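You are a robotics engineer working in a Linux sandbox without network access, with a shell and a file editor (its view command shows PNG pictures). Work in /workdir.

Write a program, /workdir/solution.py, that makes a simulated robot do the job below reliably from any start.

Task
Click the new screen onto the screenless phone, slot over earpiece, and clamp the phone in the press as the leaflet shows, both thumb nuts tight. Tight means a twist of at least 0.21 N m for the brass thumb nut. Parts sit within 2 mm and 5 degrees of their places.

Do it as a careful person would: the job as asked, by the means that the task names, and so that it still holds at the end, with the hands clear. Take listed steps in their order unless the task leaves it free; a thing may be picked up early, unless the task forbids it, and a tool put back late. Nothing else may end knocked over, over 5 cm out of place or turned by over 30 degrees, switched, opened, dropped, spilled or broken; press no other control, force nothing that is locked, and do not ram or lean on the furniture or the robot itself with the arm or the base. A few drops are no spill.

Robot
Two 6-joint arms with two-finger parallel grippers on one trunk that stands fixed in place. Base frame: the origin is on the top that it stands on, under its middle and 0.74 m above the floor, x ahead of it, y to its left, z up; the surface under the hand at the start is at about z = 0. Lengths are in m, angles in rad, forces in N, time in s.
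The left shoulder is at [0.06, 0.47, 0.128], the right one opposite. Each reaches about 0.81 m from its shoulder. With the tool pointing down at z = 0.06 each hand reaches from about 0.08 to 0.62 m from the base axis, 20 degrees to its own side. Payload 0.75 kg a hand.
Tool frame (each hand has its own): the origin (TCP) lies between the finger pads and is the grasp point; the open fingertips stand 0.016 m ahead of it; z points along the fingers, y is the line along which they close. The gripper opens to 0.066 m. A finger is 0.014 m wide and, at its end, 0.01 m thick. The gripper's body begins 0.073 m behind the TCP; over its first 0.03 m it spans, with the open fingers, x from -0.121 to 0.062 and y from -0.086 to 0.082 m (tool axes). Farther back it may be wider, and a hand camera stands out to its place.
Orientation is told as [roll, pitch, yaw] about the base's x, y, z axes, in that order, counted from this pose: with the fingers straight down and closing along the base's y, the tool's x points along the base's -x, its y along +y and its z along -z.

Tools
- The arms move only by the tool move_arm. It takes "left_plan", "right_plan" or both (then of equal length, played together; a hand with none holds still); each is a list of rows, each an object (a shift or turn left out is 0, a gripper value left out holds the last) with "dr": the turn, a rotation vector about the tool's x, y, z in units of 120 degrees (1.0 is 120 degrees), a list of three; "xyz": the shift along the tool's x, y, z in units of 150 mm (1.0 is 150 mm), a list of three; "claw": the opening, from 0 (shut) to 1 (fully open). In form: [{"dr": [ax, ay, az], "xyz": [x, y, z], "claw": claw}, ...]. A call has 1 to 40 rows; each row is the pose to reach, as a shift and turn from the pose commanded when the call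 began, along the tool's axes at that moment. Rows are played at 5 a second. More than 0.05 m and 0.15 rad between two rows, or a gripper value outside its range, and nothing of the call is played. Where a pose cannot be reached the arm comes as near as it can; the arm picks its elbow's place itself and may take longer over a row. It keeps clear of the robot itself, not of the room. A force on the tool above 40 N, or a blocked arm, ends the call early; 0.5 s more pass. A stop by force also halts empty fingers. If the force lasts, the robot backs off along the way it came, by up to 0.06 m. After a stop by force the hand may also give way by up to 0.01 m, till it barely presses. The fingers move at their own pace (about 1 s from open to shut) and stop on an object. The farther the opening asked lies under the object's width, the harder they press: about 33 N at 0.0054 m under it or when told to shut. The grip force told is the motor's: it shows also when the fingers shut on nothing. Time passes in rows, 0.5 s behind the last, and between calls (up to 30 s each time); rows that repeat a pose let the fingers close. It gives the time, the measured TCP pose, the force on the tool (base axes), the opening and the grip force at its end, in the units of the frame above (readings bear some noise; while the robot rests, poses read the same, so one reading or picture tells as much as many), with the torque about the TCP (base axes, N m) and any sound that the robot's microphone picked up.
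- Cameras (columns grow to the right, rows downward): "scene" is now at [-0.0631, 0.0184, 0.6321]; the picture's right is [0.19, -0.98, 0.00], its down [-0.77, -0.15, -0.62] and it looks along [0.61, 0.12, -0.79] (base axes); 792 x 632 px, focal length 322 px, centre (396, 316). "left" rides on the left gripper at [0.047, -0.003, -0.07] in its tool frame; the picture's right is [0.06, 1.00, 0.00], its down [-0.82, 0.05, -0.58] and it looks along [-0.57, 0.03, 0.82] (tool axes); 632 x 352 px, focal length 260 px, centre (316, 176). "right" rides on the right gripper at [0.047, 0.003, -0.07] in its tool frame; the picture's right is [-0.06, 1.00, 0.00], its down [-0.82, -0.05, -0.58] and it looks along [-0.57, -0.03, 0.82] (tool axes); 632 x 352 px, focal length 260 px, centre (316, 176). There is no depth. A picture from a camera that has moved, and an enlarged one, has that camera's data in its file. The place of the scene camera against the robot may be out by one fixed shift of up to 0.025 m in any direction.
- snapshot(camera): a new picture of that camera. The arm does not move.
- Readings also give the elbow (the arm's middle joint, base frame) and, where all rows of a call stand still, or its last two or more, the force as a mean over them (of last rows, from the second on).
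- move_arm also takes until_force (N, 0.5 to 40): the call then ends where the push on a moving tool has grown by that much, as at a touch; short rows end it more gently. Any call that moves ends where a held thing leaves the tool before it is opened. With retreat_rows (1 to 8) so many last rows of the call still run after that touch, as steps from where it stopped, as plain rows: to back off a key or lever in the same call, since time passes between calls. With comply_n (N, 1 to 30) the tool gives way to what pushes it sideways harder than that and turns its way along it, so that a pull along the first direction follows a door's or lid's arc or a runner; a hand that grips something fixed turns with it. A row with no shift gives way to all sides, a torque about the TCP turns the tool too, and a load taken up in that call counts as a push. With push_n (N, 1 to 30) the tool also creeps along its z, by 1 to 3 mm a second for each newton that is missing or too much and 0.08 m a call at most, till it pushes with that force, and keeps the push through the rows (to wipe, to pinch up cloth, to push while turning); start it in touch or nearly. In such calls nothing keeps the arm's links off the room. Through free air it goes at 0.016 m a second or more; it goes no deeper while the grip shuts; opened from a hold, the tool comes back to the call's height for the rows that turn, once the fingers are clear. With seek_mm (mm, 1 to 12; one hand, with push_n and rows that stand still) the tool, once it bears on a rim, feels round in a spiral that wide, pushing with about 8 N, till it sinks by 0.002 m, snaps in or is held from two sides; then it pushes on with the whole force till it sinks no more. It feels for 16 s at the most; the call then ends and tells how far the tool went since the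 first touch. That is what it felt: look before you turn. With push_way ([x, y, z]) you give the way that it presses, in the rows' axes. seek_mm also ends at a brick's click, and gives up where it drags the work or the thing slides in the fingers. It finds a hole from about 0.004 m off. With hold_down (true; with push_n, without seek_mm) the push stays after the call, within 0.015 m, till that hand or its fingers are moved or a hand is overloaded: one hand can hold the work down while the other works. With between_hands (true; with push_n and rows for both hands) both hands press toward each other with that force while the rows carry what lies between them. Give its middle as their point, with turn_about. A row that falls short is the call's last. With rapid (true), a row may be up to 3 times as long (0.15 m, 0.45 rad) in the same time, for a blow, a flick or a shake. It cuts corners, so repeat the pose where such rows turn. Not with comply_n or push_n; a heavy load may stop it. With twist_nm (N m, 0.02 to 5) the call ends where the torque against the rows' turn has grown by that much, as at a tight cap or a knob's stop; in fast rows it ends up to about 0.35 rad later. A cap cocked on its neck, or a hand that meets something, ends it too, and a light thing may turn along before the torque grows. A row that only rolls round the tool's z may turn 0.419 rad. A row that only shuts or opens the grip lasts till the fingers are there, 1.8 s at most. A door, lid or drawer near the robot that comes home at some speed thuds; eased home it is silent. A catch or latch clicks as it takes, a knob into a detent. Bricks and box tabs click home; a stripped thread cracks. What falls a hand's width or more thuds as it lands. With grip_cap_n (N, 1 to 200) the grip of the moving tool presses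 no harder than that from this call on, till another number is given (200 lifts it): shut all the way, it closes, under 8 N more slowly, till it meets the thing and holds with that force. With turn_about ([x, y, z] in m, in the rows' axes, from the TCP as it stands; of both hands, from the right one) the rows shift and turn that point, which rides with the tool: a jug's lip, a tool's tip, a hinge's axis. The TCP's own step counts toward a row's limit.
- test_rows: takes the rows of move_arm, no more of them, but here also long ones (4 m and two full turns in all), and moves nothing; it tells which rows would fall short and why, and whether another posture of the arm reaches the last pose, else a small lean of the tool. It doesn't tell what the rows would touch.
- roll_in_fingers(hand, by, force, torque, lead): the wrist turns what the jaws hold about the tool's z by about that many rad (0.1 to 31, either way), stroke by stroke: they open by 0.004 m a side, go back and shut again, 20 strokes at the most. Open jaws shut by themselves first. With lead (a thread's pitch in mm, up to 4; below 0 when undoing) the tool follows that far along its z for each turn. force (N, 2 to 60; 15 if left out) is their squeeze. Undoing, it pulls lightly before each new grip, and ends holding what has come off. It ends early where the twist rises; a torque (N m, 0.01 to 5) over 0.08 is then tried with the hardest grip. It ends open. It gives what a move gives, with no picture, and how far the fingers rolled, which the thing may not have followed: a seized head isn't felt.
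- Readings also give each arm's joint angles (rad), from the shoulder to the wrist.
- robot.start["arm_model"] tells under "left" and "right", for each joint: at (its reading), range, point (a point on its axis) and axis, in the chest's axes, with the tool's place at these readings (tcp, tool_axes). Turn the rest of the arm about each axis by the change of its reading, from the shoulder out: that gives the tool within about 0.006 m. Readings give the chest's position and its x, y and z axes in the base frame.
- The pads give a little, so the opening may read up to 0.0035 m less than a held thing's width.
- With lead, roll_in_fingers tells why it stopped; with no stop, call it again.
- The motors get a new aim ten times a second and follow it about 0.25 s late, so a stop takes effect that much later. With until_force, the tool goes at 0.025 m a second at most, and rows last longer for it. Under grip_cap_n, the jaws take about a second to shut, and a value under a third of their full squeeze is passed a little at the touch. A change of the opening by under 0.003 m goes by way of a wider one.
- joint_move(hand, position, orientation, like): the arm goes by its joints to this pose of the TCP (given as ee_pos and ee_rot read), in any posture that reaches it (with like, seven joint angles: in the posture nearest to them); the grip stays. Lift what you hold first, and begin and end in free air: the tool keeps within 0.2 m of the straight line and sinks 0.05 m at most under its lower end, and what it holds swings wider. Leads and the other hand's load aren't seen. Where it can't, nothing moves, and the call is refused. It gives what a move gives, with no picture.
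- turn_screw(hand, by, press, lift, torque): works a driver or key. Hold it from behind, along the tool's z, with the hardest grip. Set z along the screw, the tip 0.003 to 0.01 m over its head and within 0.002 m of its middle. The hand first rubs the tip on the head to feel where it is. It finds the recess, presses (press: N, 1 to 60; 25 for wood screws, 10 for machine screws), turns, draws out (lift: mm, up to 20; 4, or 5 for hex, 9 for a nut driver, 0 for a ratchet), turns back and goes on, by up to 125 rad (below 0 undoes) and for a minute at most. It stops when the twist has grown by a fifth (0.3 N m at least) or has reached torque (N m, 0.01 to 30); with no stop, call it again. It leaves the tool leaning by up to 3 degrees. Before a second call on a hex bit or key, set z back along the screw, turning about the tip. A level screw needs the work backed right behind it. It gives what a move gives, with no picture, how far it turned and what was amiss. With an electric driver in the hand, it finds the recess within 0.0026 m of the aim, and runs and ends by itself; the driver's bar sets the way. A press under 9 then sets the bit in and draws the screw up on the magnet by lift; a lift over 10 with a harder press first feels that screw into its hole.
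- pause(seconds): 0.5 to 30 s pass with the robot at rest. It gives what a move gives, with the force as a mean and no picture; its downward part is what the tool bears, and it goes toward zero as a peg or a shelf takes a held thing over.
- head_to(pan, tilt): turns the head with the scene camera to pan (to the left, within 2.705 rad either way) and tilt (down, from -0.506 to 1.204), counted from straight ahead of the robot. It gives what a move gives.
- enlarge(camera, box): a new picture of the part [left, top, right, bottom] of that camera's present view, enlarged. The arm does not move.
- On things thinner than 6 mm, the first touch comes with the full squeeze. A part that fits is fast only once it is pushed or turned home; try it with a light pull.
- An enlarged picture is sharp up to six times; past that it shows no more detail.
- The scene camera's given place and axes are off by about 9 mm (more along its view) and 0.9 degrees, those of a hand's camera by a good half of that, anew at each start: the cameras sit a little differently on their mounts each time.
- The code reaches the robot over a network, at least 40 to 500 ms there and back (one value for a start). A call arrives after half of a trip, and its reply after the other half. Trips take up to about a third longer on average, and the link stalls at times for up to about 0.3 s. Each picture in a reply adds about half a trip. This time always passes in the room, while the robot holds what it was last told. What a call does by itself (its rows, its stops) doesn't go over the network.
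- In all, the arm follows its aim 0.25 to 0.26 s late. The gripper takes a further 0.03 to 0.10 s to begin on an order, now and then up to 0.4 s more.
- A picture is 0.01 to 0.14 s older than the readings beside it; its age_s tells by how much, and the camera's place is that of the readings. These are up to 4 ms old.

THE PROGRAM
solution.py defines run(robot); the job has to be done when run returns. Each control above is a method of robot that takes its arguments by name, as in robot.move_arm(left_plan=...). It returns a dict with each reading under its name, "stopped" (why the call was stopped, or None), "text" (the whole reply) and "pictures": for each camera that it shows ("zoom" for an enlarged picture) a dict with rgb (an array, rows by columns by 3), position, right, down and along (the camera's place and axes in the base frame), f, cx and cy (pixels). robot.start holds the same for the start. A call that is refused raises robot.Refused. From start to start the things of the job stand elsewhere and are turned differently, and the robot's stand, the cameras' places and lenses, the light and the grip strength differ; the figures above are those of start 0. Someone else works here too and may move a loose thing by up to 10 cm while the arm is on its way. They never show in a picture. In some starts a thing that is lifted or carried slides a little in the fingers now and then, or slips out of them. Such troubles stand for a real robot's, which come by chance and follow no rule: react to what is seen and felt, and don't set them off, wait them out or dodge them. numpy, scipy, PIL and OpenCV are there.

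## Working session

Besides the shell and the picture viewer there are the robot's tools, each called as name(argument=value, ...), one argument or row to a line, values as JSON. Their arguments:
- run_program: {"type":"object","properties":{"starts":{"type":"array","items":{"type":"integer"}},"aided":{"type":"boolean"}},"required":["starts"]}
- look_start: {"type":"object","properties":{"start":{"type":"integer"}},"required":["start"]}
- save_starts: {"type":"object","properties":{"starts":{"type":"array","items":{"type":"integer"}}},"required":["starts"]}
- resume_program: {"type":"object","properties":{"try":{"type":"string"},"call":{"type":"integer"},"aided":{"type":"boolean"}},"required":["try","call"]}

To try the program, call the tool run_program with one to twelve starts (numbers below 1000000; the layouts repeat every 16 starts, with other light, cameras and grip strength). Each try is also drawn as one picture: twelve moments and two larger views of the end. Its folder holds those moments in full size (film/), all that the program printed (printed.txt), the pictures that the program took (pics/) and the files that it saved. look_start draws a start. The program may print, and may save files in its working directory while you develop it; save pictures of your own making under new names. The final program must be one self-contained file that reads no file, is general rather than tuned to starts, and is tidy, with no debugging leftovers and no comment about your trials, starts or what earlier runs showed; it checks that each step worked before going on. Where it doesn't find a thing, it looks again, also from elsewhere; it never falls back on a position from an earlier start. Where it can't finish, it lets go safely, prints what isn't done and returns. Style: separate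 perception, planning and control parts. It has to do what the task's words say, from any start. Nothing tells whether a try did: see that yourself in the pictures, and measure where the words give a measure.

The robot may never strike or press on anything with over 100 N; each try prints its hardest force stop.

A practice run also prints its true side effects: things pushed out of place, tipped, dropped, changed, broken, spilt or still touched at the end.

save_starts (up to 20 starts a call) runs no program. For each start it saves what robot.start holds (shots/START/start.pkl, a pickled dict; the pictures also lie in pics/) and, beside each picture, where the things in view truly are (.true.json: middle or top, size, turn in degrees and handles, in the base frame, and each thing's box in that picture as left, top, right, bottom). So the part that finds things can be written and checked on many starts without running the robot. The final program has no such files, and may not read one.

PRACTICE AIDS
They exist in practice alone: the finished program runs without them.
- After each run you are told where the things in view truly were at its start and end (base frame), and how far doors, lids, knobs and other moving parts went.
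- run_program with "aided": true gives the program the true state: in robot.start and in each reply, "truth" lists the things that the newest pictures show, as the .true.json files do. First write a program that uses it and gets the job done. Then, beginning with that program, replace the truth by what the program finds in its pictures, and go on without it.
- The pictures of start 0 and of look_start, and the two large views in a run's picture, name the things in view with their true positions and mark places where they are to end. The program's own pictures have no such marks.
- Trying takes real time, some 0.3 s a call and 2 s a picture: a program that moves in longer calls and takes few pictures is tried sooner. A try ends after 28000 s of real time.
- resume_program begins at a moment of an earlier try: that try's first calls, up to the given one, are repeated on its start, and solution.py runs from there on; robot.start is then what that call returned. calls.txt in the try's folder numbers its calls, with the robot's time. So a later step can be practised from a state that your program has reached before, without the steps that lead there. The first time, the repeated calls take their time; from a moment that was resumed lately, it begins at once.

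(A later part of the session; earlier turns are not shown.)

```bash
cd /workdir; cat src/a_head.py src/b_shapes.py src/c_vision.py
```

```text
"""Fit a new screen to a phone and clamp it in the screen press.

The program has four parts: geometry (poses and the shapes of the things),
perception (finding those shapes in pictures), control (moving the soft arms
precisely) and planning (grasps and the steps of the leaflet).
"""
import re
from collections import namedtuple
from functools import lru_cache, partial
from itertools import product

import cv2
import numpy as np
from scipy.spatial import ConvexHull
from scipy.spatial.transform import Rotation

MM = 1e-3
DEG = np.pi / 180


# =============================================================================
# Geometry
# =============================================================================

def pose(position=(0, 0, 0), turn=(0, 0, 0)):
    """A 4 x 4 pose from a position and a rotation vector."""
    T = np.eye(4)
    T[:3, :3] = cv2.Rodrigues(np.array(turn, float))[0]
    T[:3, 3] = position
    return T


def inv(T):
    out = np.eye(4)
    out[:3, :3] = T[:3, :3].T
    out[:3, 3] = -T[:3, :3].T @ T[:3, 3]
    return out


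def between(A, B):
    """Shift and turn (six numbers) from pose A to pose B, in A's axes."""
    D = inv(A) @ B
    return np.r_[D[:3, 3], Rotation.from_matrix(D[:3, :3]).as_rotvec()]


def moved(T, step):
    """The pose T after a shift and turn in its own axes."""
    return T @ pose(step[:3], step[3:])


def shifted(T, shift):
    """The pose T after a shift in the base's axes."""
    return pose(shift) @ T


def raised(T, height):
    return shifted(T, (0, 0, height))


def apply(T, points):
    return np.asarray(points, float) @ T[:3, :3].T + T[:3, 3]


def flat(x, y, z, yaw):
    return pose((x, y, z), (0, 0, yaw))


def yaw_of(T):
    return np.arctan2(T[1, 0], T[0, 0])


def tilt_of(T):
    return np.arccos(np.clip(T[2, 2], -1, 1))


def wrap(angle):
    return (angle + np.pi) % (2 * np.pi) - np.pi


def norm(v):
    return float(np.linalg.norm(v))


def is_within(step, shift, turn):
    return norm(step[:3]) < shift and norm(step[3:]) < turn


def spread(xy, z, tilt, yaw):
    """Standard deviations of a pose, given in mm and degrees."""
    return np.array([xy * MM, xy * MM, z * MM, tilt * DEG, tilt * DEG, yaw * DEG])


ANY = (0, 0, 0)
LIGHTER = (0.58, 0.58, 0.58)
DARKER = (-0.58, -0.58, -0.58)
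BLUER = (-0.7, 0, 0.7)
LESS_RED = (-0.8, 0.6, 0)
REDDER = (1, 0, 0)


class Shape:
    """What a camera can see of a thing. Sizes are given in mm and kept in m.

    Edges are points with a tangent. Their contrast is the change of colour
    from the left of the tangent to its right, or ANY. Rods are upright
    cylinders, whose outline depends on the view. Solids hide what is behind
    them. Patches (class, weight, x0, x1, y0, y1) tell the colours from above.
    """

    def __init__(self, length=0.0, width=0.0, top=0.0, symmetry=np.pi):
        self.length, self.width, self.top = length * MM, width * MM, top * MM
        self.symmetry = symmetry
        self.edges = np.zeros((0, 10))
        self.rods = []
        self.solids = []
        self.corners = []
        self.patches = []

    def _add(self, points, tangents, contrast, weight):
        rest = np.tile(np.r_[contrast, weight], (len(points), 1))
        self.edges = np.vstack([self.edges, np.c_[points * MM, tangents, rest]])

    def line(self, a, b, count, contrast=ANY, weight=1.0):
        a, b = np.array(a, float), np.array(b, float)
        t = (np.arange(count) + 0.8) / (count + 0.6)
        self._add(a + t[:, None] * (b - a), np.tile((b - a) / norm(b - a), (count, 1)), contrast, weight)

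    def ring(self, x, y, z, radius, count, contrast=ANY, weight=1.0, start=0.0, sweep=2 * np.pi):
        a = start + sweep * (np.arange(count) + 0.5) / count
        points = np.c_[x + radius * np.cos(a), y + radius * np.sin(a), np.full(count, z)]
        self._add(points, np.c_[-np.sin(a), np.cos(a), np.zeros(count)], contrast, weight)

    def frame(self, x0, x1, y0, y1, z, counts, contrast=ANY, weight=1.0, corner=0.0):
        """A level rectangle, with round corners if their radius is given."""
        c = corner
        self.line((x0 + c, y0, z), (x1 - c, y0, z), counts[0], contrast, weight)
        self.line((x1, y0 + c, z), (x1, y1 - c, z), counts[1], contrast, weight)
        self.line((x1 - c, y1, z), (x0 + c, y1, z), counts[0], contrast, weight)
        self.line((x0, y1 - c, z), (x0, y0 + c, z), counts[1], contrast, weight)
        if c:
            for k, (x, y) in enumerate([(x1 - c, y1 - c), (x0 + c, y1 - c), (x0 + c, y0 + c), (x1 - c, y0 + c)]):
                self.ring(x, y, z, c, 3, contrast, weight, k * np.pi / 2, np.pi / 2)

    def rod(self, x, y, z0, z1, radius, count, weight=1.0):
        self.rods.append((x * MM, y * MM, z0 * MM, z1 * MM, radius * MM, count, weight))

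    def hull(self, points):
        self.corners.append(np.array(points, float) * MM)
        self.solids.append(np.unique(ConvexHull(self.corners[-1]).equations.round(7), axis=0))

    def block(self, x0, x1, y0, y1, z0, z1, corner=0.0):
        c = 0.6 * corner
        outline = [(x, y) for x in (x0 + c, x1 - c) for y in (y0, y1)]
        outline += [(x, y) for x in (x0, x1) for y in (y0 + c, y1 - c)]
        self.hull([(x, y, z) for x, y in outline for z in (z0, z1)])

    def drum(self, x, y, z0, z1, radius):
        angles = np.arange(16) * np.pi / 8
        self.hull([(x + radius * np.cos(a), y + radius * np.sin(a), z) for a in angles for z in (z0, z1)])

    def sole(self, inset=0.0):
        """Points all over the underside."""
        x, y = self.length / 2 - inset, self.width / 2 - inset
        points = np.array([(a, b, 0) for a in np.linspace(-x, x, int(x / (4 * MM)) + 3) for b in np.linspace(-y, y, 7)])
        return points if self.symmetry else points[np.linalg.norm(points, axis=1) < 1.01 * x]

    def lowest(self, T):
        """The height of the lowest corner at a pose."""
        return apply(T, np.vstack(self.corners))[:, 2].min()

    def edges_from(self, eye):
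        """All edges, with the rods' outlines as seen from a point."""
        parts = [self.edges]
        for x, y, z0, z1, radius, count, weight in self.rods:
            bearing = np.arctan2(eye[1] - y, eye[0] - x)
            half = np.arccos(min(1.0, radius / max(np.hypot(eye[0] - x, eye[1] - y), 1e-6)))
            for a in (bearing - half, bearing + half):
                rows = np.tile([x + radius * np.cos(a), y + radius * np.sin(a), 0, 0, 0, 1, *ANY, weight], (count, 1))
                rows[:, 2] = z0 + (z1 - z0) * (np.arange(count) + 0.5) / count
                parts.append(rows)
        return np.vstack(parts)


class Body:
    """A shape (or a camera) with its pose, which may ride on another body."""

    def __init__(self, name, shape=None, local=None, parent=None):
        self.name, self.shape, self.parent = name, shape, parent
        self.local = np.eye(4) if local is None else local

    @property
    def world(self):
        return self.local if self.parent is None else self.parent.world @ self.local

    def attach(self, parent):
        world = self.world
        self.parent = parent
        self.put(world)

    def put(self, world):
        self.local = world if self.parent is None else inv(self.parent.world) @ world

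    def rides_on(self, other):
        return self is other or (self.parent is not None and self.parent.rides_on(other))

    def distance(self, points):
        """How far the nearest of the points is from the solids (negative inside)."""
        local = apply(inv(self.world), points)
        return min((local @ planes[:, :3].T + planes[:, 3]).max(axis=1).min() for planes in self.shape.solids)

    def tops(self, points):
        """How high the solids reach above the table at the points' places."""
        T, tops = inv(self.world), np.zeros(len(points))
        feet = apply(T, points * (1, 1, 0))
        for planes in self.shape.solids:
            slope = planes[:, :3] @ T[:3, 2]
            slope[np.abs(slope) < 1e-6] = 1e-6
            z = -(feet @ planes[:, :3].T + planes[:, 3]) / slope
            high, low = z[:, slope > 0].min(axis=1), z[:, slope < 0].max(axis=1)
            tops = np.maximum(tops, high * (high > low))
        return tops


def level_over(body, height):
    """A level pose over a body, at a height above the table."""
    return flat(*body.world[:2, 3], height, yaw_of(body.world))


STUD_X, STUD_TOP = 84 * MM, 61 * MM
RIB_TOP, RIB_SPACING = 14 * MM, 82 * MM
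THREAD_LEAD = 1.25 * MM / (2 * np.pi)
FINGER_TIP = np.array([4.0, 0, 15.8]) * MM
FULL_GAP = 66 * MM


def surround(colour, half_length, half_width, weight, pieces=1):
    """Patches that ask for another colour all round a rectangle, whose long sides may be cut in pieces."""
    x, y, cuts = half_length, half_width, np.linspace(-half_length, half_length, pieces + 1)
    boxes = [(a, b, *side) for a, b in zip(cuts, cuts[1:]) for side in ((y + 5, y + 9), (-y - 9, -y - 5))]
    boxes += [(x + 5, x + 9, -y, y), (-x - 9, -x - 5, -y, y)]
    return [(colour, -weight / len(boxes), *box) for box in boxes]


def press_shape():
    x, y = 111.65, 45.25
    s = Shape(2 * x, 2 * y, 14)
    s.frame(-x, x, -y, y, 13.3, (30, 14))
    s.frame(-x, x, -y, y, 0.5, (14, 6), weight=0.3)
    s.block(-x, x, -y, y, 0, 13.3)
    for k in (-1, 1):
        s.line((k * 133.5, -11.7, 5.5), (k * 133.5, 11.7, 5.5), 5)
        for j in (-1, 1):
            s.line((k * x, j * 11.7, 5.5), (k * 133.5, j * 11.7, 5.5), 4)
        s.ring(k * 124, 0, 8.8, 4.5, 10, weight=0.5)
        s.block(k * x, k * 133.5, -11.7, 11.7, 0, 5.4)
        s.rod(k * 84, 0, 15, 58.8, 3.9, 16)
        s.ring(k * 84, 0, 13.8, 3.9, 12)
        s.ring(k * 84, 0, 43.6, 3.9, 12, weight=0.5)
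        s.ring(k * 84, 0, 60.8, 2.9, 12)
        s.drum(k * 84, 0, 13.8, 58.8, 3.9)
    s.patches = [('grey', 1, -108, 108, -42, 42)] + surround('grey', 111, 45, 0.9)
    return s


def mould_shape():
    x, y, floor, wall = 96.9, 25.9, 7.7, 11.8
    s = Shape(2 * x, 2 * y, 8)
    s.block(-x, x, -y, y, 0, floor)
    for k in (-1, 1):
        s.ring(k * 84, 0, floor, 4.87, 16)
        for z, weight in ((floor, 1), (0.2, 0.4)):
            s.line((k * x, -y, z), (k * x, y, z), 10, weight=weight)
            s.line((-48.8, k * y, z), (48.8, k * y, z), 18, weight=weight)
            for j in (-1, 1):
                s.line((k * 65.7, j * y, z), (k * x, j * y, z), 6, weight=weight)
        for end in (64, 65.7):
            s.line((k * end, -30, wall), (k * end, 30, wall), 8, weight=0.5)
        s.block(k * 48.8, k * 65.7, -32.8, 32.8, 0, floor)
        s.block(k * 64, k * 65.7, -32.8, 32.8, 0, wall)
        for j in (-1, 1):
            s.line((k * 48.8, j * 32.8, wall), (k * 65.7, j * 32.8, wall), 4)
            s.line((k * 48.8, j * 32.8, 0.2), (k * 65.7, j * 32.8, 0.2), 4, weight=0.4)
            s.line((k * 48.8, j * 31, wall), (k * 64, j * 31, wall), 3, weight=0.4)
            s.line((k * 48.8, j * y, floor), (k * 48.8, j * 30, floor), 2)
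            s.block(k * 48.8, k * 65.7, j * 31, j * 32.8, 0, wall)
    s.patches = [('green', 1, -94, 94, -22, 22)] + surround('green', 97, 29, 0.5)
    return s


def slab_shape(x, y, top, colour):
    """The pad or the plate: a slab with a hole for each stud."""
    s = Shape(2 * x, 2 * y, top)
    s.frame(-x, x, -y, y, top - 0.3, (32, 12))
    s.frame(-x, x, -y, y, 0.25, (24, 8), weight=0.4)
    s.block(-x, x, -y, y, 0, top - 0.3)
    for k in (-1, 1):
        s.ring(k * 84, 0, top - 0.3, 4.85, 16)
    s.patches = [(colour, 1, 3 - x, x - 3, 3 - y, y - 3)] + surround(colour, x, y + 3, 1.4, pieces=2)
    return s


def phone_shape():
    """The open phone, with its earpiece toward -x."""
    x, y, floor = 62.45, 29.42, 5.5
    s = Shape(2 * x, 2 * y, floor, symmetry=2 * np.pi)
    s.frame(-x, x, -y, y, 6.7, (18, 8), LESS_RED, 0.5, corner=7.9)
    s.frame(-58.67, 58.67, -25.58, 25.58, floor, (18, 8), DARKER, 0.7, corner=4.7)
    s.frame(-22.05, 46.1, -20, 20, floor, (16, 10), LIGHTER)
    s.frame(-44.1, -30.1, -14, 14, floor, (4, 8), BLUER)
    s.frame(-56.1, -51.1, -8, 8, floor, (1, 4), LIGHTER)
    s.ring(-53.6, 15, floor, 2.3, 8, LIGHTER)
    s.block(-x, x, -y, y, 0, floor, corner=7.9)
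    s.patches = [('brass', 0.6, -42, -32, -12, 12), ('dim', 0.4, -19, 43, -17, 17), ('brass', -0.5, -24, 50, -22, 22),
                 ('brass', -0.3, -58, -50, -20, 20), ('dark', -0.2, -28, -25, -20, 20), ('dark', -0.2, 49, 55, -20, 20)]
    return s


def screen_shape():
    """The screen, with its slot toward -x."""
    x, y, top = 61, 28.13, 2
    s = Shape(2 * x, 2 * y, top, symmetry=2 * np.pi)
    s.frame(-x, x, -y, y, top, (18, 10), DARKER, 0.7, corner=7)
    s.frame(-45.76, 45.76, -25.3, 25.3, top, (20, 12), LIGHTER)
    s.frame(47.8, 57.7, -26.8, -15, top, (3, 3), REDDER)
    s.frame(-54.75, -51.9, -5.5, 5.5, top, (0, 3), LIGHTER)
    s.ring(-53.3, 14.9, top, 1.57, 6, LIGHTER)
    s.block(-x, x, -y, y, 0, top, corner=7)
    s.patches = [('dim', 0.35, -42, 42, -22, 22), ('white', 0.2, -58, -49, -24, -10), ('white', 0.2, 49, 58, -8, 24),
                 ('green', 0.25, 50, 56, -24, -16), ('green', -0.3, -58, 44, -24, 24), ('white', -0.2, -42, 42, -22, 22)]
    return s


def nut_shape():
    """A thumb nut: a wheel with a hub under it."""
    s = Shape(30, 30, 16, symmetry=0)
    s.ring(0, 0, 15.55, 15, 40)
    s.ring(0, 0, 15.55, 4.35, 16)
    s.ring(0, 0, 4.2, 15, 32, weight=0.6)
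    s.ring(0, 0, 0.1, 8.7, 24)
    s.ring(0, 0, 0.1, 4.35, 16)
    s.rod(0, 0, 5, 14.5, 15, 4, 0.5)
    s.drum(0, 0, 4.2, 15.55, 15)
    s.drum(0, 0, 0.1, 4.2, 8.7)
    s.patches = [('brass or glare', 1, -10, 10, -10, 10)] + surround('brass or glare', 15, 15, 0.7)
    return s


def mat_shape(x, y, rows, half_length):
    """A mat with its middle at x, y, and the raised blocks on which parts are laid out."""
    s = Shape()
    s.block(x - 115, x + 115, y - 125, y + 125, 0, 4)
    for row in rows:
        s.block(-half_length, half_length, row - 21.5, row + 21.5, 0, 14)
    return s


def robot_shape(shoulders):
    """The feet of the mast and of the arms."""
    s = Shape()
    s.drum(0, 0, 0, 250, 30)
    s.drum(0, 0, 0, 25, 60)
    for x, y, _ in shoulders:
        s.drum(x / MM, y / MM, 0, 180, 92)
        s.drum(x / MM, y / MM, 0, 20, 105)
    return s


def finger_shape(k):
    """The finger on the tool's side k (1 or -1), in the tool's axes with the gripper shut."""
    s = Shape()
    s.line((8, -k * 0.13, 15.85), (-0.84, -k * 0.2, 15.72), 10)
    s.line((-0.84, -k * 0.2, 15.72), (-18.88, k * 4.73, -35), 30)
    s.line((8.82, k * 2.0, 15.84), (16.1, k * 17.4, -20), 30)
    s.line((2.4, k * 1.9, -1.3), (7.16, k * 4.15, -25), 12)
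    return s


def blade_shape(k):
    """The room that a finger takes, a little widened."""
    s = Shape()
    s.hull([(x, k * y, z) for x, y, z in [(-1.5, -0.8, 16.5), (9.6, -0.8, 16.5), (-1.5, 2.8, 16.5), (9.6, 2.8, 16.5),
                                         (-27, 6, -55), (-27, 28, -55), (24, 6, -55), (24, 30, -55),
                                         (18, 20, -22), (-15, 20, -22)]])
< truncated lines 384-493 >
...s[view.inside(view.project(points)[0]) & ~hidden(points, view.camera.world[:3, 3], others)]


def colour_share(view, body, blockers):
    """The share of a body's visible patches that have their colour."""
    shares, weights = [], []
    for name, weight, *box in body.shape.patches:
        u, v = view.project(patch_points(view, body, box, blockers))[0].round().astype(int).T
        if weight > 0 and len(u):
            shares.append(view.colour(name)[v, u].mean())
            weights.append(weight * len(u))
    return float(np.average(shares, weights=weights)) if shares else 0.0


def outline_match(view, body, colour):
    """How well (0 to 1) a body's outline and the pixels of a colour round about cover each other."""
    mask = np.zeros(view.size[::-1], np.uint8)
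    for corners in body.shape.corners:
        cv2.fillConvexPoly(mask, cv2.convexHull(np.int32(view.project(apply(body.world, corners))[0].round())), 1)
    near = cv2.dilate(mask, np.ones((int(np.sqrt(mask.sum()) / 2) + 1,) * 2, np.uint8)) > 0
    drawn, seen = mask[near], view.colour(colour)[near]
    return float(np.minimum(drawn, seen).sum() / max(np.maximum(drawn, seen).sum(), 1))


class Sight:
    """The edges of one body that one view should show."""

    def __init__(self, view, body, blockers):
        self.view, self.body = view, body
        eye = view.camera.world[:3, 3]
        edges = body.shape.edges_from(apply(inv(body.world), eye))
        points = apply(body.world, edges[:, :3])
        pixels, local = view.project(points)
        keep = np.flatnonzero(view.inside(pixels) & (local[:, 2] > 0.01))
        self.index = keep[~hidden(points[keep], eye, set(blockers) | {body})]
        self.edges = edges[self.index]
        self.found = np.zeros((len(self.index), 2))
        self.trust = np.zeros(len(self.index))
        self.update()

    def update(self):
        T = self.body.world
        self.points = apply(T, self.edges[:, :3])
        self.pixels, local = self.view.project(self.points)
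        ahead = self.view.project(self.points + 1e-4 * self.edges[:, 3:6] @ T[:3, :3].T)[0] - self.pixels
        self.tangent = ahead / np.maximum(np.linalg.norm(ahead, axis=1, keepdims=True), 1e-9)
        self.normal = np.c_[-self.tangent[:, 1], self.tangent[:, 0]]
        self.per_mm = self.view.f * MM / np.maximum(local[:, 2], 0.01)

    def measure(self, reach):
        """Look across each edge, up to reach (mm), for the nearest clear step in colour."""
        if not len(self.edges):
            return
        window = np.maximum(reach * self.per_mm, 1.5)
        step = max(0.5, window.max() / 24)
        offsets = step * np.arange(-int(window.max() / step) - 3, int(window.max() / step) + 4)
        image = self.view.smooth(0.6 if step < 1 else 1.2)
        across = self.pixels[:, None] + offsets[None, :, None] * self.normal[:, None]
        strips = []
        for along in (-1.5, 0.0, 1.5):
            at = (across + along * self.tangent[:, None]).astype(np.float32)
            strips.append(cv2.remap(image, at[..., 0], at[..., 1], cv2.INTER_CUBIC, borderMode=cv2.BORDER_REPLICATE))
        profile = sum(strips) / 3
        slope = np.gradient(profile, step, axis=1)
        contrast = self.edges[:, 6:9]
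        strength = np.where(contrast.any(axis=1)[:, None], np.einsum('nlc,nc->nl', slope, contrast),
                            np.linalg.norm(slope, axis=2))
        askew = np.linalg.norm(strips[2] - strips[0], axis=2) / 3
        clear = np.maximum(strength - askew - 1.5, 0) / (profile.mean(axis=2) + 40)
        clear = clear / (clear + 0.04)
        peak = np.zeros(strength.shape, bool)
        peak[:, 1:-1] = (strength[:, 1:-1] >= strength[:, :-2]) & (strength[:, 1:-1] > strength[:, 2:])
        peak &= (np.abs(offsets) <= window[:, None]) & self.view.inside(across, 1)
        worth = peak * clear * np.exp(-(offsets / window[:, None]) ** 2)
        rows, best = np.arange(len(worth)), np.clip(worth.argmax(axis=1), 1, len(offsets) - 2)
        before, middle, after = (strength[rows, best + k] for k in (-1, 0, 1))
        fine = np.clip(0.5 * (before - after) / np.minimum(before - 2 * middle + after, -1e-6), -0.5, 0.5)
        self.found = self.pixels + (offsets[best] + fine * step)[:, None] * self.normal
        self.trust = np.where(worth[rows, best] > 0.05, clear[rows, best], 0.0)

    def misses(self):
        return np.einsum('ni,ni->n', self.found - self.pixels, self.normal)

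    def agreement(self):
        """The share of the expected edges that the picture shows in their place."""
        if len(self.edges) < 8:
            return 0.0
        good = (self.trust > 0) & (np.abs(self.misses()) < np.maximum(0.9, 0.35 * self.per_mm))
        return float(np.average(good, weights=self.edges[:, 9]))


def image_motion(view, body, points, free):
    """How the points' pixels move with each free body's six pose numbers."""
    camera = view.camera.world
    local = apply(inv(camera), points)
    depth = np.maximum(local[:, 2], 0.01)
    lens = np.zeros((len(points), 2, 3))
    lens[:, 0, 0] = lens[:, 1, 1] = view.f / depth
    lens[:, :, 2] = -view.f * local[:, :2] / depth[:, None] ** 2
    lens = lens @ camera[:3, :3].T
    J = np.zeros((len(points), 2, 6 * len(free)))
    for k, mover in enumerate(free):
        sign = int(body.rides_on(mover)) - int(view.camera.rides_on(mover))
        if sign:
            T = mover.world
            J[:, :, 6 * k:6 * k + 3] = sign * lens @ T[:3, :3]
            J[:, :, 6 * k + 3:6 * k + 6] = sign * np.cross((points - T[:3, 3])[:, None], lens) @ T[:3, :3]
    return J


class Fit:
    """Moves free bodies until their shapes lie on the pictures.

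    pairs lists (view, body); free maps a body to the spread of its pose about
    where it is now; blockers are the bodies that may hide edges.
    """

    def __init__(self, pairs, free, blockers):
        self.pairs, self.free, self.blockers = pairs, list(free), blockers
        self.start = [body.local.copy() for body in self.free]
        self.sigma = np.concatenate([free[body] for body in self.free])
        self.sights = []

    def offset(self):
        return np.concatenate([between(T, body.local) for T, body in zip(self.start, self.free)])

    def step(self, change):
        for k, body in enumerate(self.free):
            body.local = moved(body.local, change[6 * k:6 * k + 6])

    def undo(self):
        for T, body in zip(self.start, self.free):
            body.local = T.copy()

    def look(self):
        self.sights = [Sight(view, body, self.blockers) for view, body in self.pairs]
        return self.sights

    def search(self, blurs=(5.0, 2.5, 1.2), trials=3000):
        """A random search over blurred edge and colour maps (blurs in mm), for poses that are far off."""
        rng = np.random.default_rng(0)
        width = None
        for blur in blurs:
            terms = [term for sight in self.look() for term in self._search_terms(sight, blur)]
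            if not terms:
                break
            stiffness = sum(np.einsum('nia,nib->ab', J, J) / scale ** 2 for _, _, J, _, _, scale in terms)
            stiffness /= sum(len(term[1]) for term in terms)
            for reach, count in ((width, 2 * trials), (blur, trials)):
                precision = np.diag(self.sigma ** -2.0) + (stiffness / reach ** 2 if reach else 0)
                root = np.linalg.cholesky(np.linalg.inv(precision))
                if reach == width:
                    best = np.zeros(len(self.sigma))
                changes = best + np.vstack([0 * best, rng.standard_normal((count, len(best))) @ root.T])
                score = -0.006 * (((changes + self.offset()) / self.sigma) ** 2).sum(axis=1)
                score += self._search_score(terms, changes.astype(np.float32))
                best = changes[score.argmax()]
            self.step(best)
            width = blur * 1.1
        return self

    def _search_terms(self, sight, blur):
        view, body = sight.view, sight.body
        if len(sight.edges) < 6:
            return
        scale = float(np.median(sight.per_mm))
        shrink = max(1, int(blur * scale / 2))
        sigma = max(0.6 * blur * scale / shrink, 0.6)

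        def soften(image, grow):
            if grow:
                image = cv2.dilate(image, np.ones((2 * int(0.4 * blur * scale) + 1,) * 2, np.uint8))
            small = cv2.resize(image, None, fx=1 / shrink, fy=1 / shrink, interpolation=cv2.INTER_AREA)
            return cv2.GaussianBlur(small, (0, 0), sigma)

        def term(maps, layer, points, weights):
            pixels = (view.project(points)[0] + 0.5) / shrink
            return maps, pixels, image_motion(view, body, points, self.free) / shrink, layer, weights, scale / shrink

        some = slice(None, None, max(1, len(sight.edges) // 120))
        layer = np.round(np.arctan2(sight.normal[some, 1], sight.normal[some, 0]) * 8 / np.pi).astype(int) % 8
        weights = sight.edges[some, 9]
        yield term(np.array([soften(m, True) for m in view.ridges()]), layer, sight.points[some], weights / weights.sum())
        for name, weight, *box in body.shape.patches:
            points = patch_points(view, body, box, self.blockers)
            if len(points):
                yield term(soften(view.colour(name), False)[None], 0, points, np.full(len(points), weight / 35))

    @staticmethod
    def _search_score(terms, changes):
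        score = 0
        for maps, pixels, J, layer, weights, _ in terms:
            at = (np.float32(pixels.reshape(-1)) + changes @ np.float32(J.reshape(-1, J.shape[2]).T)).astype(np.int32)
            u, v = np.clip(at[:, 0::2], 0, maps.shape[2] - 1), np.clip(at[:, 1::2], 0, maps.shape[1] - 1)
            score = score + maps[layer, v, u] @ weights
        return score

    def refine(self, reaches=(3.0, 2.0, 1.2, 0.8, 0.5, 0.5)):
        """Robust least squares on the edges, in ever narrower windows (mm)."""
        for k, reach in enumerate(reaches):
            if k in (0, len(reaches) - 2):
                self.look()
            for sight in self.sights:
                sight.measure(reach)
            for _ in range(3):
                H, g = np.diag(self.sigma ** -2.0), -self.offset() / self.sigma ** 2
                for sight in self.sights:
                    J = np.einsum('ni,nia->na', sight.normal, image_motion(sight.view, sight.body, sight.points, self.free))
                    miss, weight = sight.misses(), self.weights(sight, reach)
                    H, g = H + J.T @ (J * weight[:, None]), g + J.T @ (weight * miss)
                self.step(np.linalg.solve(H, g))
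                for sight in self.sights:
                    sight.update()
        return self

    @staticmethod
    def weights(sight, reach):
        soft = np.maximum(0.35 * reach * sight.per_mm, 0.45)
        noise = 0.5 ** 2 + (0.2 * sight.per_mm) ** 2
        return sight.trust * sight.edges[:, 9] / noise / (1 + (sight.misses() / soft) ** 2)

    def agreement(self, body=None, view=None):
        """The worst agreement among the sights of this body or view that show enough."""
        shares = [s.agreement() for s in self.sights
                  if body in (None, s.body) and view in (None, s.view) and len(s.edges) >= 8]
        return min(shares, default=0.0)

    def overall(self, view, bodies):
        """The agreement of all that a view should show of these bodies, or None if that is too little."""
        sights = [s for s in self.sights if s.view is view and s.body in bodies]
        counts = [len(s.edges) * (len(s.edges) >= 8) for s in sights]
        return float(np.average([s.agreement() for s in sights], weights=counts)) if sum(counts) >= 25 else None


def candidates(view, shape, height, area, count=3, tilt=0.0):
    """The best places (score, pose) by its colours for a shape in an area (x0, x1, y0, y1), flat or tilted sideways."""
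    cell = 3 * MM if shape.length > 0.05 else 1.5 * MM
    margin = int((shape.length / 2 + 15 * MM) / cell)
    corners = np.array([(x, y) for x in area[:2] for y in area[2:]])
    lens = np.array([[view.f, 0, view.centre[0]], [0, view.f, view.centre[1]], [0, 0, 1]]) @ inv(view.camera.world)[:3]
    ray = view.camera.world[:3, 3] - (*corners.mean(axis=0), height)
    found = []
    for yaw in np.arange(0, max(shape.symmetry, DEG), 5 * DEG):
        T = flat(0, 0, height, yaw) @ pose(turn=(tilt, 0, 0))
        plane = pose(apply(T, (0, 0, shape.top)) * (0, 0, 1))
        plane[:2, :2] = T[:2, :2] - np.outer(ray[:2] / ray[2], T[2, :2])
        if np.linalg.det(plane) < 0.25:
            continue
        extent = corners @ np.linalg.inv(plane[:2, :2]).T
        low = extent.min(axis=0)
        grid = np.array([[0, cell, low[0] - margin * cell], [cell, 0, low[1] - margin * cell], [0, 0, 0], [0, 0, 1]])
        i, j, score = patch_scores(view, shape, lens @ plane @ grid, (np.ptp(extent, axis=0) / cell).astype(int) + 1, margin, cell)
        ground = (low + cell * np.c_[i, j]) @ plane[:2, :2].T
        score[((ground < area[0::2]) | (ground > area[1::2])).any(axis=1)] = 0
        for _ in range(count if len(i) else 0):
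            k = score.argmax()
            found.append((float(score[k]), shifted(T, (*(ground[k] - shape.top * T[:2, 2]), 0))))
            score[np.hypot(i - i[k], j - j[k]) < 0.7 * shape.width / cell] = 0
    best = []
    for score, T in sorted(found, key=lambda item: -item[0]):
        if len(best) < count and score > 0.1 and all(norm(T[:3, 3] - other[:3, 3]) > 0.7 * shape.width for _, other in best):
            best.append((score, T))
    return best


def patch_scores(view, shape, warp, size, margin, cell):
    """The cells of a grid (laid on the picture by warp) that show a shape's main colour, and how well all its colours fit."""
    n, m = size
    sums = {name: cv2.integral(cv2.warpPerspective(view.colour(name), warp, (m + 2 * margin, n + 2 * margin),
                                                   flags=cv2.INTER_LINEAR | cv2.WARP_INVERSE_MAP))
            for name in {patch[0] for patch in shape.patches}}
    i, j = np.mgrid[:n, :m].reshape(2, -1)
    score, means = np.ones(len(i)), []
    for k, (name, weight, *box) in enumerate(shape.patches):
        i0, i1, j0, j1 = np.round(np.array(box) * MM / cell).astype(int) + margin + (0, 1, 0, 1)
        S = sums[name]
        if k == 0:
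            total = S[i1:i1 + n, j1:j1 + m] - S[i0:i0 + n, j1:j1 + m] - S[i1:i1 + n, j0:j0 + m] + S[i0:i0 + n, j0:j0 + m]
            keep = total.ravel() > 0.3 * (i1 - i0) * (j1 - j0)
            i, j, score = i[keep], j[keep], score[keep]
        total = S[i + i1, j + j1] - S[i + i0, j + j1] - S[i + i1, j + j0] + S[i + i0, j + j0]
        means.append(np.clip(total / ((i1 - i0) * (j1 - j0)), 0, 1))
        if weight > 0:
            match = means[-1]
        else:
            match = ramp(means[0] - means[-1], 0, 0.3) if name == shape.patches[0][0] == 'dark' else 1 - means[-1]
        score *= (0.04 + 0.96 * match) ** abs(weight)
    return i, j, score
```

```bash
cd /workdir; sed -n 150,170p src/b_shapes.py; sed -n 1,108p src/c_vision.py
```

```text
def blade_shape(k):
    """The room that a finger takes, a little widened."""
    s = Shape()
    s.hull([(x, k * y, z) for x, y, z in [(-1.5, -0.8, 16.5), (9.6, -0.8, 16.5), (-1.5, 2.8, 16.5), (9.6, 2.8, 16.5),
                                         (-27, 6, -55), (-27, 28, -55), (24, 6, -55), (24, 30, -55),
                                         (18, 20, -22), (-15, 20, -22)]])
    s.block(10, 27, k * 3, k * 27, -55, -30)
    s.block(-30, 28, k * 3, k * 45, -75, -55)
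    return s


def gripper_shape():
    """The room that the gripper's body takes: rail, housing, camera and wrist."""
    s = Shape()
    s.block(-30, 30, -86, 86, -105, -73)
    s.block(-121, -30, -30, 30, -150, -73)
    s.hull([(x, y, z) for x, z in [(30, -82), (64, -58), (77, -77), (43, -101)] for y in (-22, 22)])
    s.block(-40, 40, -45, 45, -240, -105)
    return s


# =============================================================================
# Perception
# =============================================================================

def ramp(x, low, high):
    return np.clip((x - low) / (high - low), 0, 1)


class View:
    """One picture and the camera body that took it. Only the latest maps made from pictures are kept."""

    def __init__(self, picture, camera):
        self.camera = camera
        self.rgb = np.array(picture['rgb'][:, :, :3])
        self.f = float(picture['f'])
        self.centre = np.array([picture['cx'], picture['cy']], float) - 0.5
        self.size = np.array(self.rgb.shape[1::-1])

    def project(self, points):
        local = apply(inv(self.camera.world), points)
        depth = np.maximum(local[..., 2], 1e-3)
        return self.centre + self.f * local[..., :2] / depth[..., None], local

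    def inside(self, pixels, margin=3):
        return np.all((pixels >= margin) & (pixels <= self.size - 1 - margin), axis=-1)

    @lru_cache(maxsize=4)
    def smooth(self, sigma):
        return cv2.GaussianBlur(self.rgb.astype(np.float32), (0, 0), sigma)

    @lru_cache(maxsize=12)
    def colour(self, name):
        """How much each pixel (0 to 1) belongs to a colour class."""
        r, g, b = np.moveaxis(self.smooth(0.7), 2, 0) + 6
        value = np.maximum(np.maximum(r, g), b)
        light = max(np.percentile(value, 85), 120)
        warmth = (r - b) / value
        if name == 'green':
            out = ramp((g - r) / g, 0.15, 0.3) * ramp((g - b) / g, 0.03, 0.12)
        elif name == 'red':
            out = ramp((r - g) / r, 0.47, 0.57)
        elif name == 'brass':
            out = ramp((g - b) / g, 0.32, 0.44) * ramp((r - g) / r, 0.55, 0.47) * ramp((r - g) / r, -0.15, -0.05)
        elif name == 'brass or glare':
            out = np.maximum(self.colour('brass'), ramp(g, 240, 250) * ramp(g - r, -16, -9))
        elif name == 'dark':
            out = ramp(value / light, 0.53, 0.21) * ramp(np.abs(warmth), 0.5, 0.35)
        elif name == 'dim':
            out = ramp(value / light, 0.75, 0.5) * ramp(np.abs(warmth), 0.5, 0.35)
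        elif name == 'white':
            out = ramp(np.minimum(g, b) / light, 0.55, 0.8)
        else:
            usual = np.percentile(warmth[value > 0.6 * light], 75)
            out = ramp(usual - warmth, 0.06, 0.12) * ramp(value / light, 0.35, 0.45) * ramp((g - r) / g, 0.25, 0.15)
        return out.astype(np.float32)

    @lru_cache(maxsize=2)
    def ridges(self):
        """Edge strength (0 to 1) for eight directions of the edge's normal."""
        image = self.smooth(1.0)
        scale = 8 * (image.mean(axis=2, keepdims=True) + 40)
        gx, gy = cv2.Sobel(image, -1, 1, 0) / scale, cv2.Sobel(image, -1, 0, 1) / scale
        xx, xy, yy = (np.einsum('vuc,vuc->vu', a, b) for a, b in ((gx, gx), (gx, gy), (gy, gy)))
        maps = []
        for cos, sin in np.float32([(np.cos(a), np.sin(a)) for a in np.arange(8) * np.pi / 8]):
            across = np.maximum(xx * cos ** 2 + xy * (2 * cos * sin) + yy * sin ** 2, 0)
            strength = np.maximum(np.sqrt(across) - 1.5 * np.sqrt(np.maximum(xx + yy - across, 0)) - 0.008, 0)
            maps.append(strength / (strength + 0.03))
        return maps


def hidden(points, eye, bodies):
    """Which of the points the bodies' solids hide from the eye."""
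    out = np.zeros(len(points), bool)
    for body in bodies:
        T = inv(body.world)
        start, end = apply(T, points), apply(T, eye)
        for planes in body.shape.solids:
            a = start @ planes[:, :3].T + planes[:, 3] + 0.12 * MM
            b = planes[:, :3] @ end + planes[:, 3] + 0.12 * MM
            if np.all(b < 0):
                continue
            cross = a / np.where(np.abs(a - b) < 1e-12, 1e-12, a - b)
            enter = np.where(a > 0, np.where(b > 0, 2.0, cross), 0.0).max(axis=1)
            leave = np.where((a <= 0) & (b > 0), cross, 1.0).min(axis=1)
            out |= enter < leave
    return out


def patch_points(view, body, box, blockers):
    """The visible ones of 21 points on a colour patch (x0, x1, y0, y1) of a body."""
    grid = [(x * MM, y * MM, body.shape.top) for x in np.linspace(*box[:2], 7) for y in np.linspace(*box[2:], 3)]
    points = apply(body.world, grid)
    others = [other for other in blockers if other is not body]
    return points[view.inside(view.project(points)[0]) & ~hidden(points, view.camera.world[:3, 3], others)]


def colour_share(view, body, blockers):
    """The share of a body's visible patches that have their colour."""
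    shares, weights = [], []
    for name, weight, *box in body.shape.patches:
        u, v = view.project(patch_points(view, body, box, blockers))[0].round().astype(int).T
        if weight > 0 and len(u):
            shares.append(view.colour(name)[v, u].mean())
            weights.append(weight * len(u))
    return float(np.average(shares, weights=weights)) if shares else 0.0
```

```bash
cd /workdir; cat src/d_bench.py
```

```text
class Trouble(Exception):
    """Something did not go as planned."""


def demand(condition, complaint):
    if not condition:
        raise Trouble(complaint)


def camera_pose(picture):
    u, _, v = np.linalg.svd(np.c_[picture['right'], picture['down'], picture['along']])
    T = pose(picture['position'])
    T[:3, :3] = u @ v
    return T


def mirrored(part, eye):
    """The other pose in which a round part's face looks the same from a point."""
    axis = part.world[:3, 2] * np.sign(part.world[:3, 2] @ (eye - part.world[:3, 3]))
    face = apply(part.world, (0, 0, part.shape.top * (axis @ part.world[:3, 2] > 0)))
    hinge = np.cross(axis, (eye - face) / norm(eye - face))
    return pose(face, 2 * np.arcsin(norm(hinge)) * hinge / max(norm(hinge), 1e-9)) @ pose(-face) @ part.world


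class Bench:
    """Keeps track of where the things are, with the scene camera and the hands' cameras."""

    PRESS_AREA = (0.15, 0.48, -0.3, 0.3)
    WHOLE_AREA = (-0.05, 0.62, -0.62, 0.62)
    TILTS = np.array([(18, 0, 0), (-18, 0, 0), (0, 15, 0), (0, -15, 0)]) * DEG
    NUT_TILTS = [tilt * DEG * np.array([np.cos(a), np.sin(a), 0]) for tilt, ways in ((180, 1), (90, 12), (28, 6), (155, 4))
                 for a in np.arange(ways) * 2 * np.pi / ways]
    SURE, LIKELY = 0.94, 0.68

    def __init__(self, robot, arms):
        self.robot, self.arms = robot, arms
        self.scene = Body('scene camera', local=camera_pose(robot.start['pictures']['scene']))
        self.overview = View(robot.start['pictures']['scene'], self.scene)
        self.press = Body('press', press_shape())
        self.mould = Body('mould', mould_shape())
        self.phone = Body('phone', phone_shape())
        self.screen = Body('screen', screen_shape())
        self.pad = Body('pad', slab_shape(96.9, 28.0, 8, 'dark'))
        self.plate = Body('plate', slab_shape(99.85, 27.05, 10, 'red'))
        self.nuts = [Body('nut', nut_shape()) for _ in range(2)]
        self.loose = [self.mould, self.plate, self.pad, self.screen, self.phone] + self.nuts
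        self.known = []
        self.stack = [self.press]
        self.fixtures = [Body('robot', robot_shape([arm.chain.shoulder for arm in arms]))]

    def blockers(self):
        return self.known + [body for arm in self.arms for body in arm.bulk]

    def around(self, points, without):
        """The things that may be near these points."""
        low, high = points.min(axis=0)[:2] - 0.14, points.max(axis=0)[:2] + 0.14
        return self.fixtures + [body for body in self.known if body not in without
                                and np.all((body.world[:2, 3] > low) & (body.world[:2, 3] < high))]

    def ground(self, points, without):
        """How high the things stand at these points' places, but for those left out."""
        return np.max([body.tops(points) for body in self.around(points, without)], axis=0)

    def room(self, points, without):
        """How far points keep from the table and from the things, but for those left out."""
        return min(points[:, 2].min(), *(body.distance(points) for body in self.around(points, without)))

    def lay_flat(self, part):
        """Set a part that seems to lie level right on what is under it."""
        T = part.world
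        heights = self.ground(apply(T, part.shape.sole(5 * MM)), [part])
        fall, ray = T[2, 3] - heights.max(), (self.scene.world - T)[:3, 3]
        most_tilt, most_fall = (2.5 * DEG, 4.5 * MM) if part.shape.symmetry else (7 * DEG, 6.5 * MM)
        if tilt_of(T) < most_tilt and abs(fall) < most_fall:
            if np.mean(heights > heights.max() - 0.5 * MM) > 0.5:
                part.local = flat(*(T[:3, 3] - ray * fall / ray[2]), yaw_of(T))

    # ----- pictures -----

    def new_overview(self):
        self.overview = View(self.robot.snapshot(camera='scene')['pictures']['scene'], self.scene)

    def zoom(self, T, shape, margin=25 * MM):
        """An enlarged scene picture round a shape at a pose."""
        pixels = self.overview.project(apply(T, np.vstack(shape.corners)))[0]
        size = self.overview.size
        border = margin * self.overview.f / norm(T[:3, 3] - self.scene.world[:3, 3])
        box = size * np.clip(((np.ptp(pixels, axis=0) + 2 * border) / size).max(), 1 / 6, 1)
        corner = np.clip((pixels.min(axis=0) + pixels.max(axis=0) - box) / 2, 0, size - box)
        reply = self.robot.enlarge(camera='scene', box=[int(v) for v in np.r_[corner, corner + box]])
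        return View(reply['pictures']['zoom'], self.scene)

    # ----- finding things from afar -----

    def survey(self):
        """Find the press and the loose parts. Their known heights correct the scene camera."""
        self.new_overview()
        views = {self.press: self.find_press()}
        for part in self.loose:
            views[part] = self.find(part)
        self.level_scene({body: view for body, view in views.items() if view is not None})
        for part, mat in ((self.screen, mat_shape(22, -8, (0, -86), 50)), (self.pad, mat_shape(0, 0, np.array([-1, 0, 1]) * RIB_SPACING / MM, 77))):
            if part in self.known and abs(part.world[2, 3] - RIB_TOP) < 5 * MM:
                self.fixtures.append(Body('mat', mat, level_over(part, 0)))
        for part in self.known[1:]:
            self.lay_flat(part)

    def find_press(self):
        found = []
        for _, T in candidates(self.overview, self.press.shape, 0, self.PRESS_AREA, 4):
            self.press.local, given = T, self.scene.local.copy()
            view = self.zoom(T, self.press.shape, 35 * MM)
            fit = Fit([(view, self.press)], {self.press: spread(12, 18, 0.8, 4)}, []).search((6, 3, 1.5)).refine()
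            found.append((fit.agreement(), self.press.local, view))
            if fit.agreement() > 0.7:
                break
        agreement, self.press.local, view = max(found, key=lambda item: item[0], default=(0, None, None))
        demand(agreement > 0.5, 'the press is not to be seen')
        self.known.append(self.press)
        self.move_all(raised(np.eye(4), -self.press.world[2, 3]))
        return view

    def move_all(self, change):
        for body in [self.scene] + self.known + self.fixtures[1:]:
            if body.parent is None:
                body.local = change @ body.local

    def level_scene(self, views):
        """Tilt and lift the whole scene so that the things that lie flat come level and to their heights."""
        rows, misses, normals = [], [], []
        for body in views:
            x, y, z = body.world[:3, 3]
            height = 0 if body is self.press or body in self.nuts else RIB_TOP
            if body is not self.mould and tilt_of(body.world) < 3 * DEG and abs(z - height) < 10 * MM:
                weight = 0.3 if body in self.nuts else 1.0
                rows.append(weight * np.array([1, y, -x]))
                misses.append(weight * (height - z))
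                normals += [] if body in self.nuts else [body.world[:2, 2]]
        nx, ny = np.median(normals or [(0, 0)], axis=0)
        rows, misses = np.vstack([*rows, (0, 0.6, 0), (0, 0, 0.6)]), np.r_[misses, 0.6 * ny, -0.6 * nx]
        lift, roll, pitch = np.linalg.lstsq(rows, misses, rcond=None)[0]
        self.move_all(pose((0, 0, lift), (roll, pitch, 0)))
        self.press.local = level_over(self.press, self.press.world[2, 3])
        Fit([(views[self.press], self.press)], {self.press: spread(2, 1.5, 0.1, 0.5)}, self.blockers()).refine()
        self.move_all(raised(np.eye(4), -self.press.world[2, 3]))

    def beside_plate(self):
        """The dark pad is easily lost in a shadow. Where the overview is dark beside the plate, it may lie there."""
        found = []
        for side in (-1, 1) if self.plate in self.known and self.plate not in self.stack else ():
            guess = Body('pad', self.pad.shape, self.plate.world @ pose((0, side * RIB_SPACING, 0)))
            found += [guess.local] if colour_share(self.overview, guess, []) > 0.4 else []
        return found

    def places(self, part, view, area, fallen):
        """Where a part may lie by its colours: on the bench and, if it may have fallen, on the press or against it."""
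        found = candidates(view, part.shape, 2 * MM if part in self.nuts else RIB_TOP - 4 * MM, area, 10)
        found = [item for item in found if not self.taken(view, item[1], part)][:4]
        x, y = self.press.world[:2, 3]
        for height in (26 * MM, 46 * MM) if fallen else ():
            found += candidates(view, part.shape, height, (x - 0.07, x + 0.07, y - 0.13, y + 0.13), 1)
        for tilt in np.array([30, -30, 55, -55]) * DEG if fallen and part.shape.symmetry else ():
            height = abs(np.sin(tilt)) * part.shape.width / 2 + 3 * MM
            found += candidates(view, part.shape, height, (x - 0.1, x + 0.1, y - 0.13, y + 0.13), 1, tilt)
        found = sorted((item for item in found if not self.taken(view, item[1], part)), key=lambda item: -item[0])
        return [T for score, T in found if score > 0.4 * found[0][0]]

    def guesses(self, part, close, area, fallen):
        """Views, poses and their spreads from which to fit a part: first as its colours suggest, then tilted."""
        shape, seen = part.shape, []
        for T in self.beside_plate() if part is self.pad and close is None else ():
            seen.append((self.zoom(T, shape, 35 * MM), T))
            for sigma in (spread(1.5, 1.5, 0.5, 0.5), spread(6, 4, 2, 4)):
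                yield *seen[-1], sigma
        for T in self.places(part, close or self.overview, area, fallen):
            views = [view for view, other in seen if norm((T - other)[:2, 3]) < 30 * MM]
            seen.append((close or (views[0] if views else self.zoom(T, shape, 35 * MM)), T))
            for tilt in (2, 9):
                yield *seen[-1], spread(8, 8, tilt, 5) if shape.symmetry else spread(5, 5, tilt / 2, 0.01)
        middle = pose((0, 0, 0.6 * shape.top))
        for (view, T), turn in product(seen[:3], self.TILTS if shape.symmetry else self.NUT_TILTS):
            turned, ray = T @ middle @ pose(turn=turn) @ inv(middle), (view.camera.world - T)[:3, 3]
            T = shifted(turned, ray * (max(shape.lowest(T) - 0.14 * shape.length, 1 * MM) - shape.lowest(turned)) / ray[2])
            yield view, T, spread(8, 8, 9, 7) if shape.symmetry else spread(4, 4, 8, 0.01)

    def match(self, part, view, sigma, fallen):
        """Fit a part from where it is put. Gives how well its edges agree, less if it seems not to rest on anything."""
        fit = Fit([(view, part)], {part: sigma}, self.blockers()).search((6, 3, 1.5)).refine()
        least = 0.5 if part in self.nuts and view.camera is not self.scene else 0.35
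        if len(fit.sights[0].edges) < least * len(part.shape.edges) or colour_share(view, part, self.blockers()) < 0.25:
            return 0.0
        if part in self.nuts and any(norm((part.world - nut.world)[:2, 3]) < 26 * MM for nut in self.nuts if nut in self.known):
            return 0.0
        top = apply(raised(part.world, part.shape.top), part.shape.sole())
        if np.mean(np.max([body.tops(top) for body in self.stack], axis=0) > top[:, 2] + 3 * MM) > 0.3:
            return 0.0
        bearing, doubt = (part.shape.sole(), 2 * MM) if part.shape.symmetry else (np.vstack(part.shape.corners), 7 * MM)
        gap = self.room(apply(part.world, bearing), [part]) if fallen else 0.0
        return fit.agreement() - 0.12 * ramp(abs(gap), doubt, doubt + 4 * MM)

    def find(self, part, close=None, area=WHOLE_AREA, fallen=False):
        """Look for a loose part in the overview or in a hand's view. Gives the view that shows it, or None."""
        self.forget(part)
        best = (self.LIKELY, part.local, None)
        for count, (view, part.local, sigma) in enumerate(self.guesses(part, close, area, fallen)):
            best = max(best, (self.match(part, view, sigma, fallen), part.local, view), key=lambda item: item[0])
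            if best[0] > self.SURE - count * (0.005 if fallen else 0.03) and best[2] is not None:
                break
        score, part.local, view = best
        if view is None:
            return None
        if fallen and part in self.nuts and score < self.SURE:
            part.local = mirrored(part, view.camera.world[:3, 3])
            if self.match(part, view, spread(2, 2, 6, 0.01), fallen) < score:
                part.local = best[1]
        self.known.append(part)
        return view

    def taken(self, view, T, part):
        """Whether what a view shows at this place is the robot, or a part that could be mistaken for the given one."""
        rivals = self.nuts + [body for body in (self.phone, self.screen) if body not in self.stack] if part in self.nuts else []
        eye, top = view.camera.world[:3, 3], apply(T, (0, 0, part.shape.top))
        behind = eye + (top - eye) * eye[2] / (eye - top)[2]
        return hidden(behind[None], eye, self.fixtures[:1] + [body for body in rivals if body in self.known])[0]

    def forget(self, part):
        part.attach(None)
        self.known = [body for body in self.known if body is not part]
        self.stack = [body for body in self.stack if body is not part]

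    def is_bare(self, T, shape):
        """Whether the overview shows nothing but the table where a shape would lie."""
        x, y = shape.length / 2 + 10 * MM, shape.width / 2 + 20 * MM
        grid = [(a, b, 0) for a in np.linspace(-x, x, 21) for b in np.linspace(-y, y, 11)]
        pixels = self.overview.project(apply(T, grid))[0]
        if not self.overview.inside(pixels).all():
            return False
        u, v = pixels.round().astype(int).T
        return np.mean(sum(self.overview.colour(name)[v, u] for name in ('grey', 'dark', 'green', 'red', 'brass'))) < 0.02

    # ----- measuring from nearby -----

    def sight_part(self, arm, part, wide):
        """Measure the hand against a part that lies before it. Tells whether the part is there."""
        view = arm.picture()
        for search in sorted({wide, True}):
            free = {arm.hand: spread(10, 8, 3, 3) if search else spread(2, 2, 0.7, 0.7)}
            fit = Fit([(view, part)], free, self.blockers())
            if search:
                fit.search((8, 4, 2))
            off = fit.refine().offset()
            if fit.agreement() > 0.6 and is_within(off, 20 * MM, 9 * DEG):
                arm.learn()
                return True
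            fit.undo()
        return False

    @staticmethod
    def shows(view, body):
        return bool(view.inside(view.project(body.world[:3, 3])[0]))

    def align_with_arm(self, arm):
        """Remove the scene camera's sideways error, from a hand's look at the press."""
        view, read = arm.picture(), arm.hand.world
        pairs = [(view, body) for body in self.known if self.shows(view, body)]
        best = (0, None)
        for shift in [(0, 0)] + [(x, y) for x in (-0.018, 0.018) for y in (-0.018, 0.018)]:
            arm.hand.local = shifted(read, (*shift, 0))
            fit = Fit(pairs, {arm.hand: spread(14, 8, 3, 3)}, self.blockers()).search((10, 5, 2.5)).refine()
            best = max(best, (fit.agreement(self.press), arm.hand.local), key=lambda item: item[0])
            if best[0] > 0.7:
                break
        if best[0] < 0.5:
            arm.hand.local = read
            return False
        change = pose((*(read - best[1])[:2, 3], 0))
        self.move_all(change)
        arm.hand.local = change @ best[1]
        arm.learn()
        return True

    def sight_nut(self, arm, nut):
        """Measure the hand against the press, and how high a nut stands on its stud."""
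        close, far = arm.picture(), self.zoom(self.press.world, self.press.shape, 10 * MM)
        below = [body for body in self.stack if body is not nut]
        height = spread(0.1, 3, 0.1, 0.01)
        for guides in ([], below + [nut], below):
            before = [(body, body.local) for body in (arm.hand, nut, self.scene)]
            if guides:
                Fit([(far, nut)], {nut: height}, self.blockers()).search((2.5, 1.2))
                Fit([(close, body) for body in guides], {arm.hand: spread(5, 5, 2, 2)}, self.blockers()).search().refine()
                Fit([(close, nut), (far, nut)], {nut: height}, self.blockers()).search((2.5, 1.2))
            free = {arm.hand: spread(2, 2, 0.7, 0.7), self.scene: spread(0.1, 0.1, 0.02, 0.02), nut: height / 3}
            fit = Fit([(view, body) for view in (close, far) for body in below + [nut]], free, self.blockers())
            fit.refine((2.0, 1.2, 0.8, 0.5, 0.5))
            if fit.agreement(nut, close) > 0.75 and (fit.overall(close, below) or 0) > 0.55:
                arm.learn()
                return True
            for body, local in before:
                body.local = local
        return False

    def sight_held(self, arm, part):
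        """Measure how a part lies in the fingers. Tells whether it is there."""
        fit = Fit([(arm.picture(), part)], {part: self.slack(part)}, self.blockers()).search((5, 2.5, 1.2)).refine()
        if fit.agreement() < 0.55:
            fit.undo()
        return fit.agreement() >= 0.55

    @staticmethod
    def slack(part):
        return spread(4.5, 4, 5, 3) if part.shape.symmetry else spread(3.5, 3.5, 5, 0.01)

    def sight_fallen(self, arm, part):
        """Measure a part that lies anyhow: against the hand first, and then both against the scene."""
        part.attach(arm.hand)
        seen = self.sight_stack(arm, part, True, part)
        part.attach(None)
        self.lay_flat(part)
        return seen

    def sight_stack(self, arm, part, wide, focus=None):
        """Measure the hand, and a part that is held or lies there, against the press and what is on it."""
        focus = focus or self.press
        close, far = arm.picture(), self.zoom(focus.world, focus.shape, (10 if focus is self.press else 35) * MM)
        below = [body for body in self.stack if body is not part]
        for search in sorted({wide, True}):
            before = [(body, body.local) for body in [arm.hand, part, self.scene] + below]
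            if search:
                own = self.slack(part)
                if part.rides_on(arm.hand):
                    Fit([(close, part)], {part: own}, self.blockers()).search((5, 2.5, 1.2)).refine()
                pairs = [(close, body) for body in below] + ([(far, part)] if part.rides_on(arm.hand) else [])
                Fit(pairs, {arm.hand: spread(7, 6, 2, 2)}, self.blockers()).search((6, 3, 1.5)).refine()
                if not part.rides_on(arm.hand):
                    Fit([(close, part), (far, part)], {part: own}, self.blockers()).search((5, 2.5, 1.2))
            free = {arm.hand: spread(2, 2, 0.7, 0.7) if search else spread(0.5, 0.3, 0.2, 0.2),
                    self.scene: spread(0.1, 0.1, 0.02, 0.02),
                    part: spread(1, 1, 1, 0.7 if part.shape.symmetry else 0.01)}
            free.update({body: spread(0.3, 0.05, 0.03, 0.2 if body.shape.symmetry else 0.01) for body in below[1:]})
            fit = Fit([(view, body) for view in (close, far) for body in below + [part]], free, self.blockers())
            fit.refine((2.0, 1.2, 0.8, 0.5, 0.5))
            ties = [share for share in (fit.overall(close, below), fit.overall(far, [part])) if share is not None]
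            tied = min(ties) > (0.3 if max(ties) > 0.85 else 0.45) if ties else not search
            plausible = is_within(between(before[0][1], arm.hand.local), 16 * MM, 7.5 * DEG)
            if fit.agreement(part, close) > 0.55 and tied and plausible:
                arm.learn()
                return True
            for body, local in before:
                body.local = local
        return False
```

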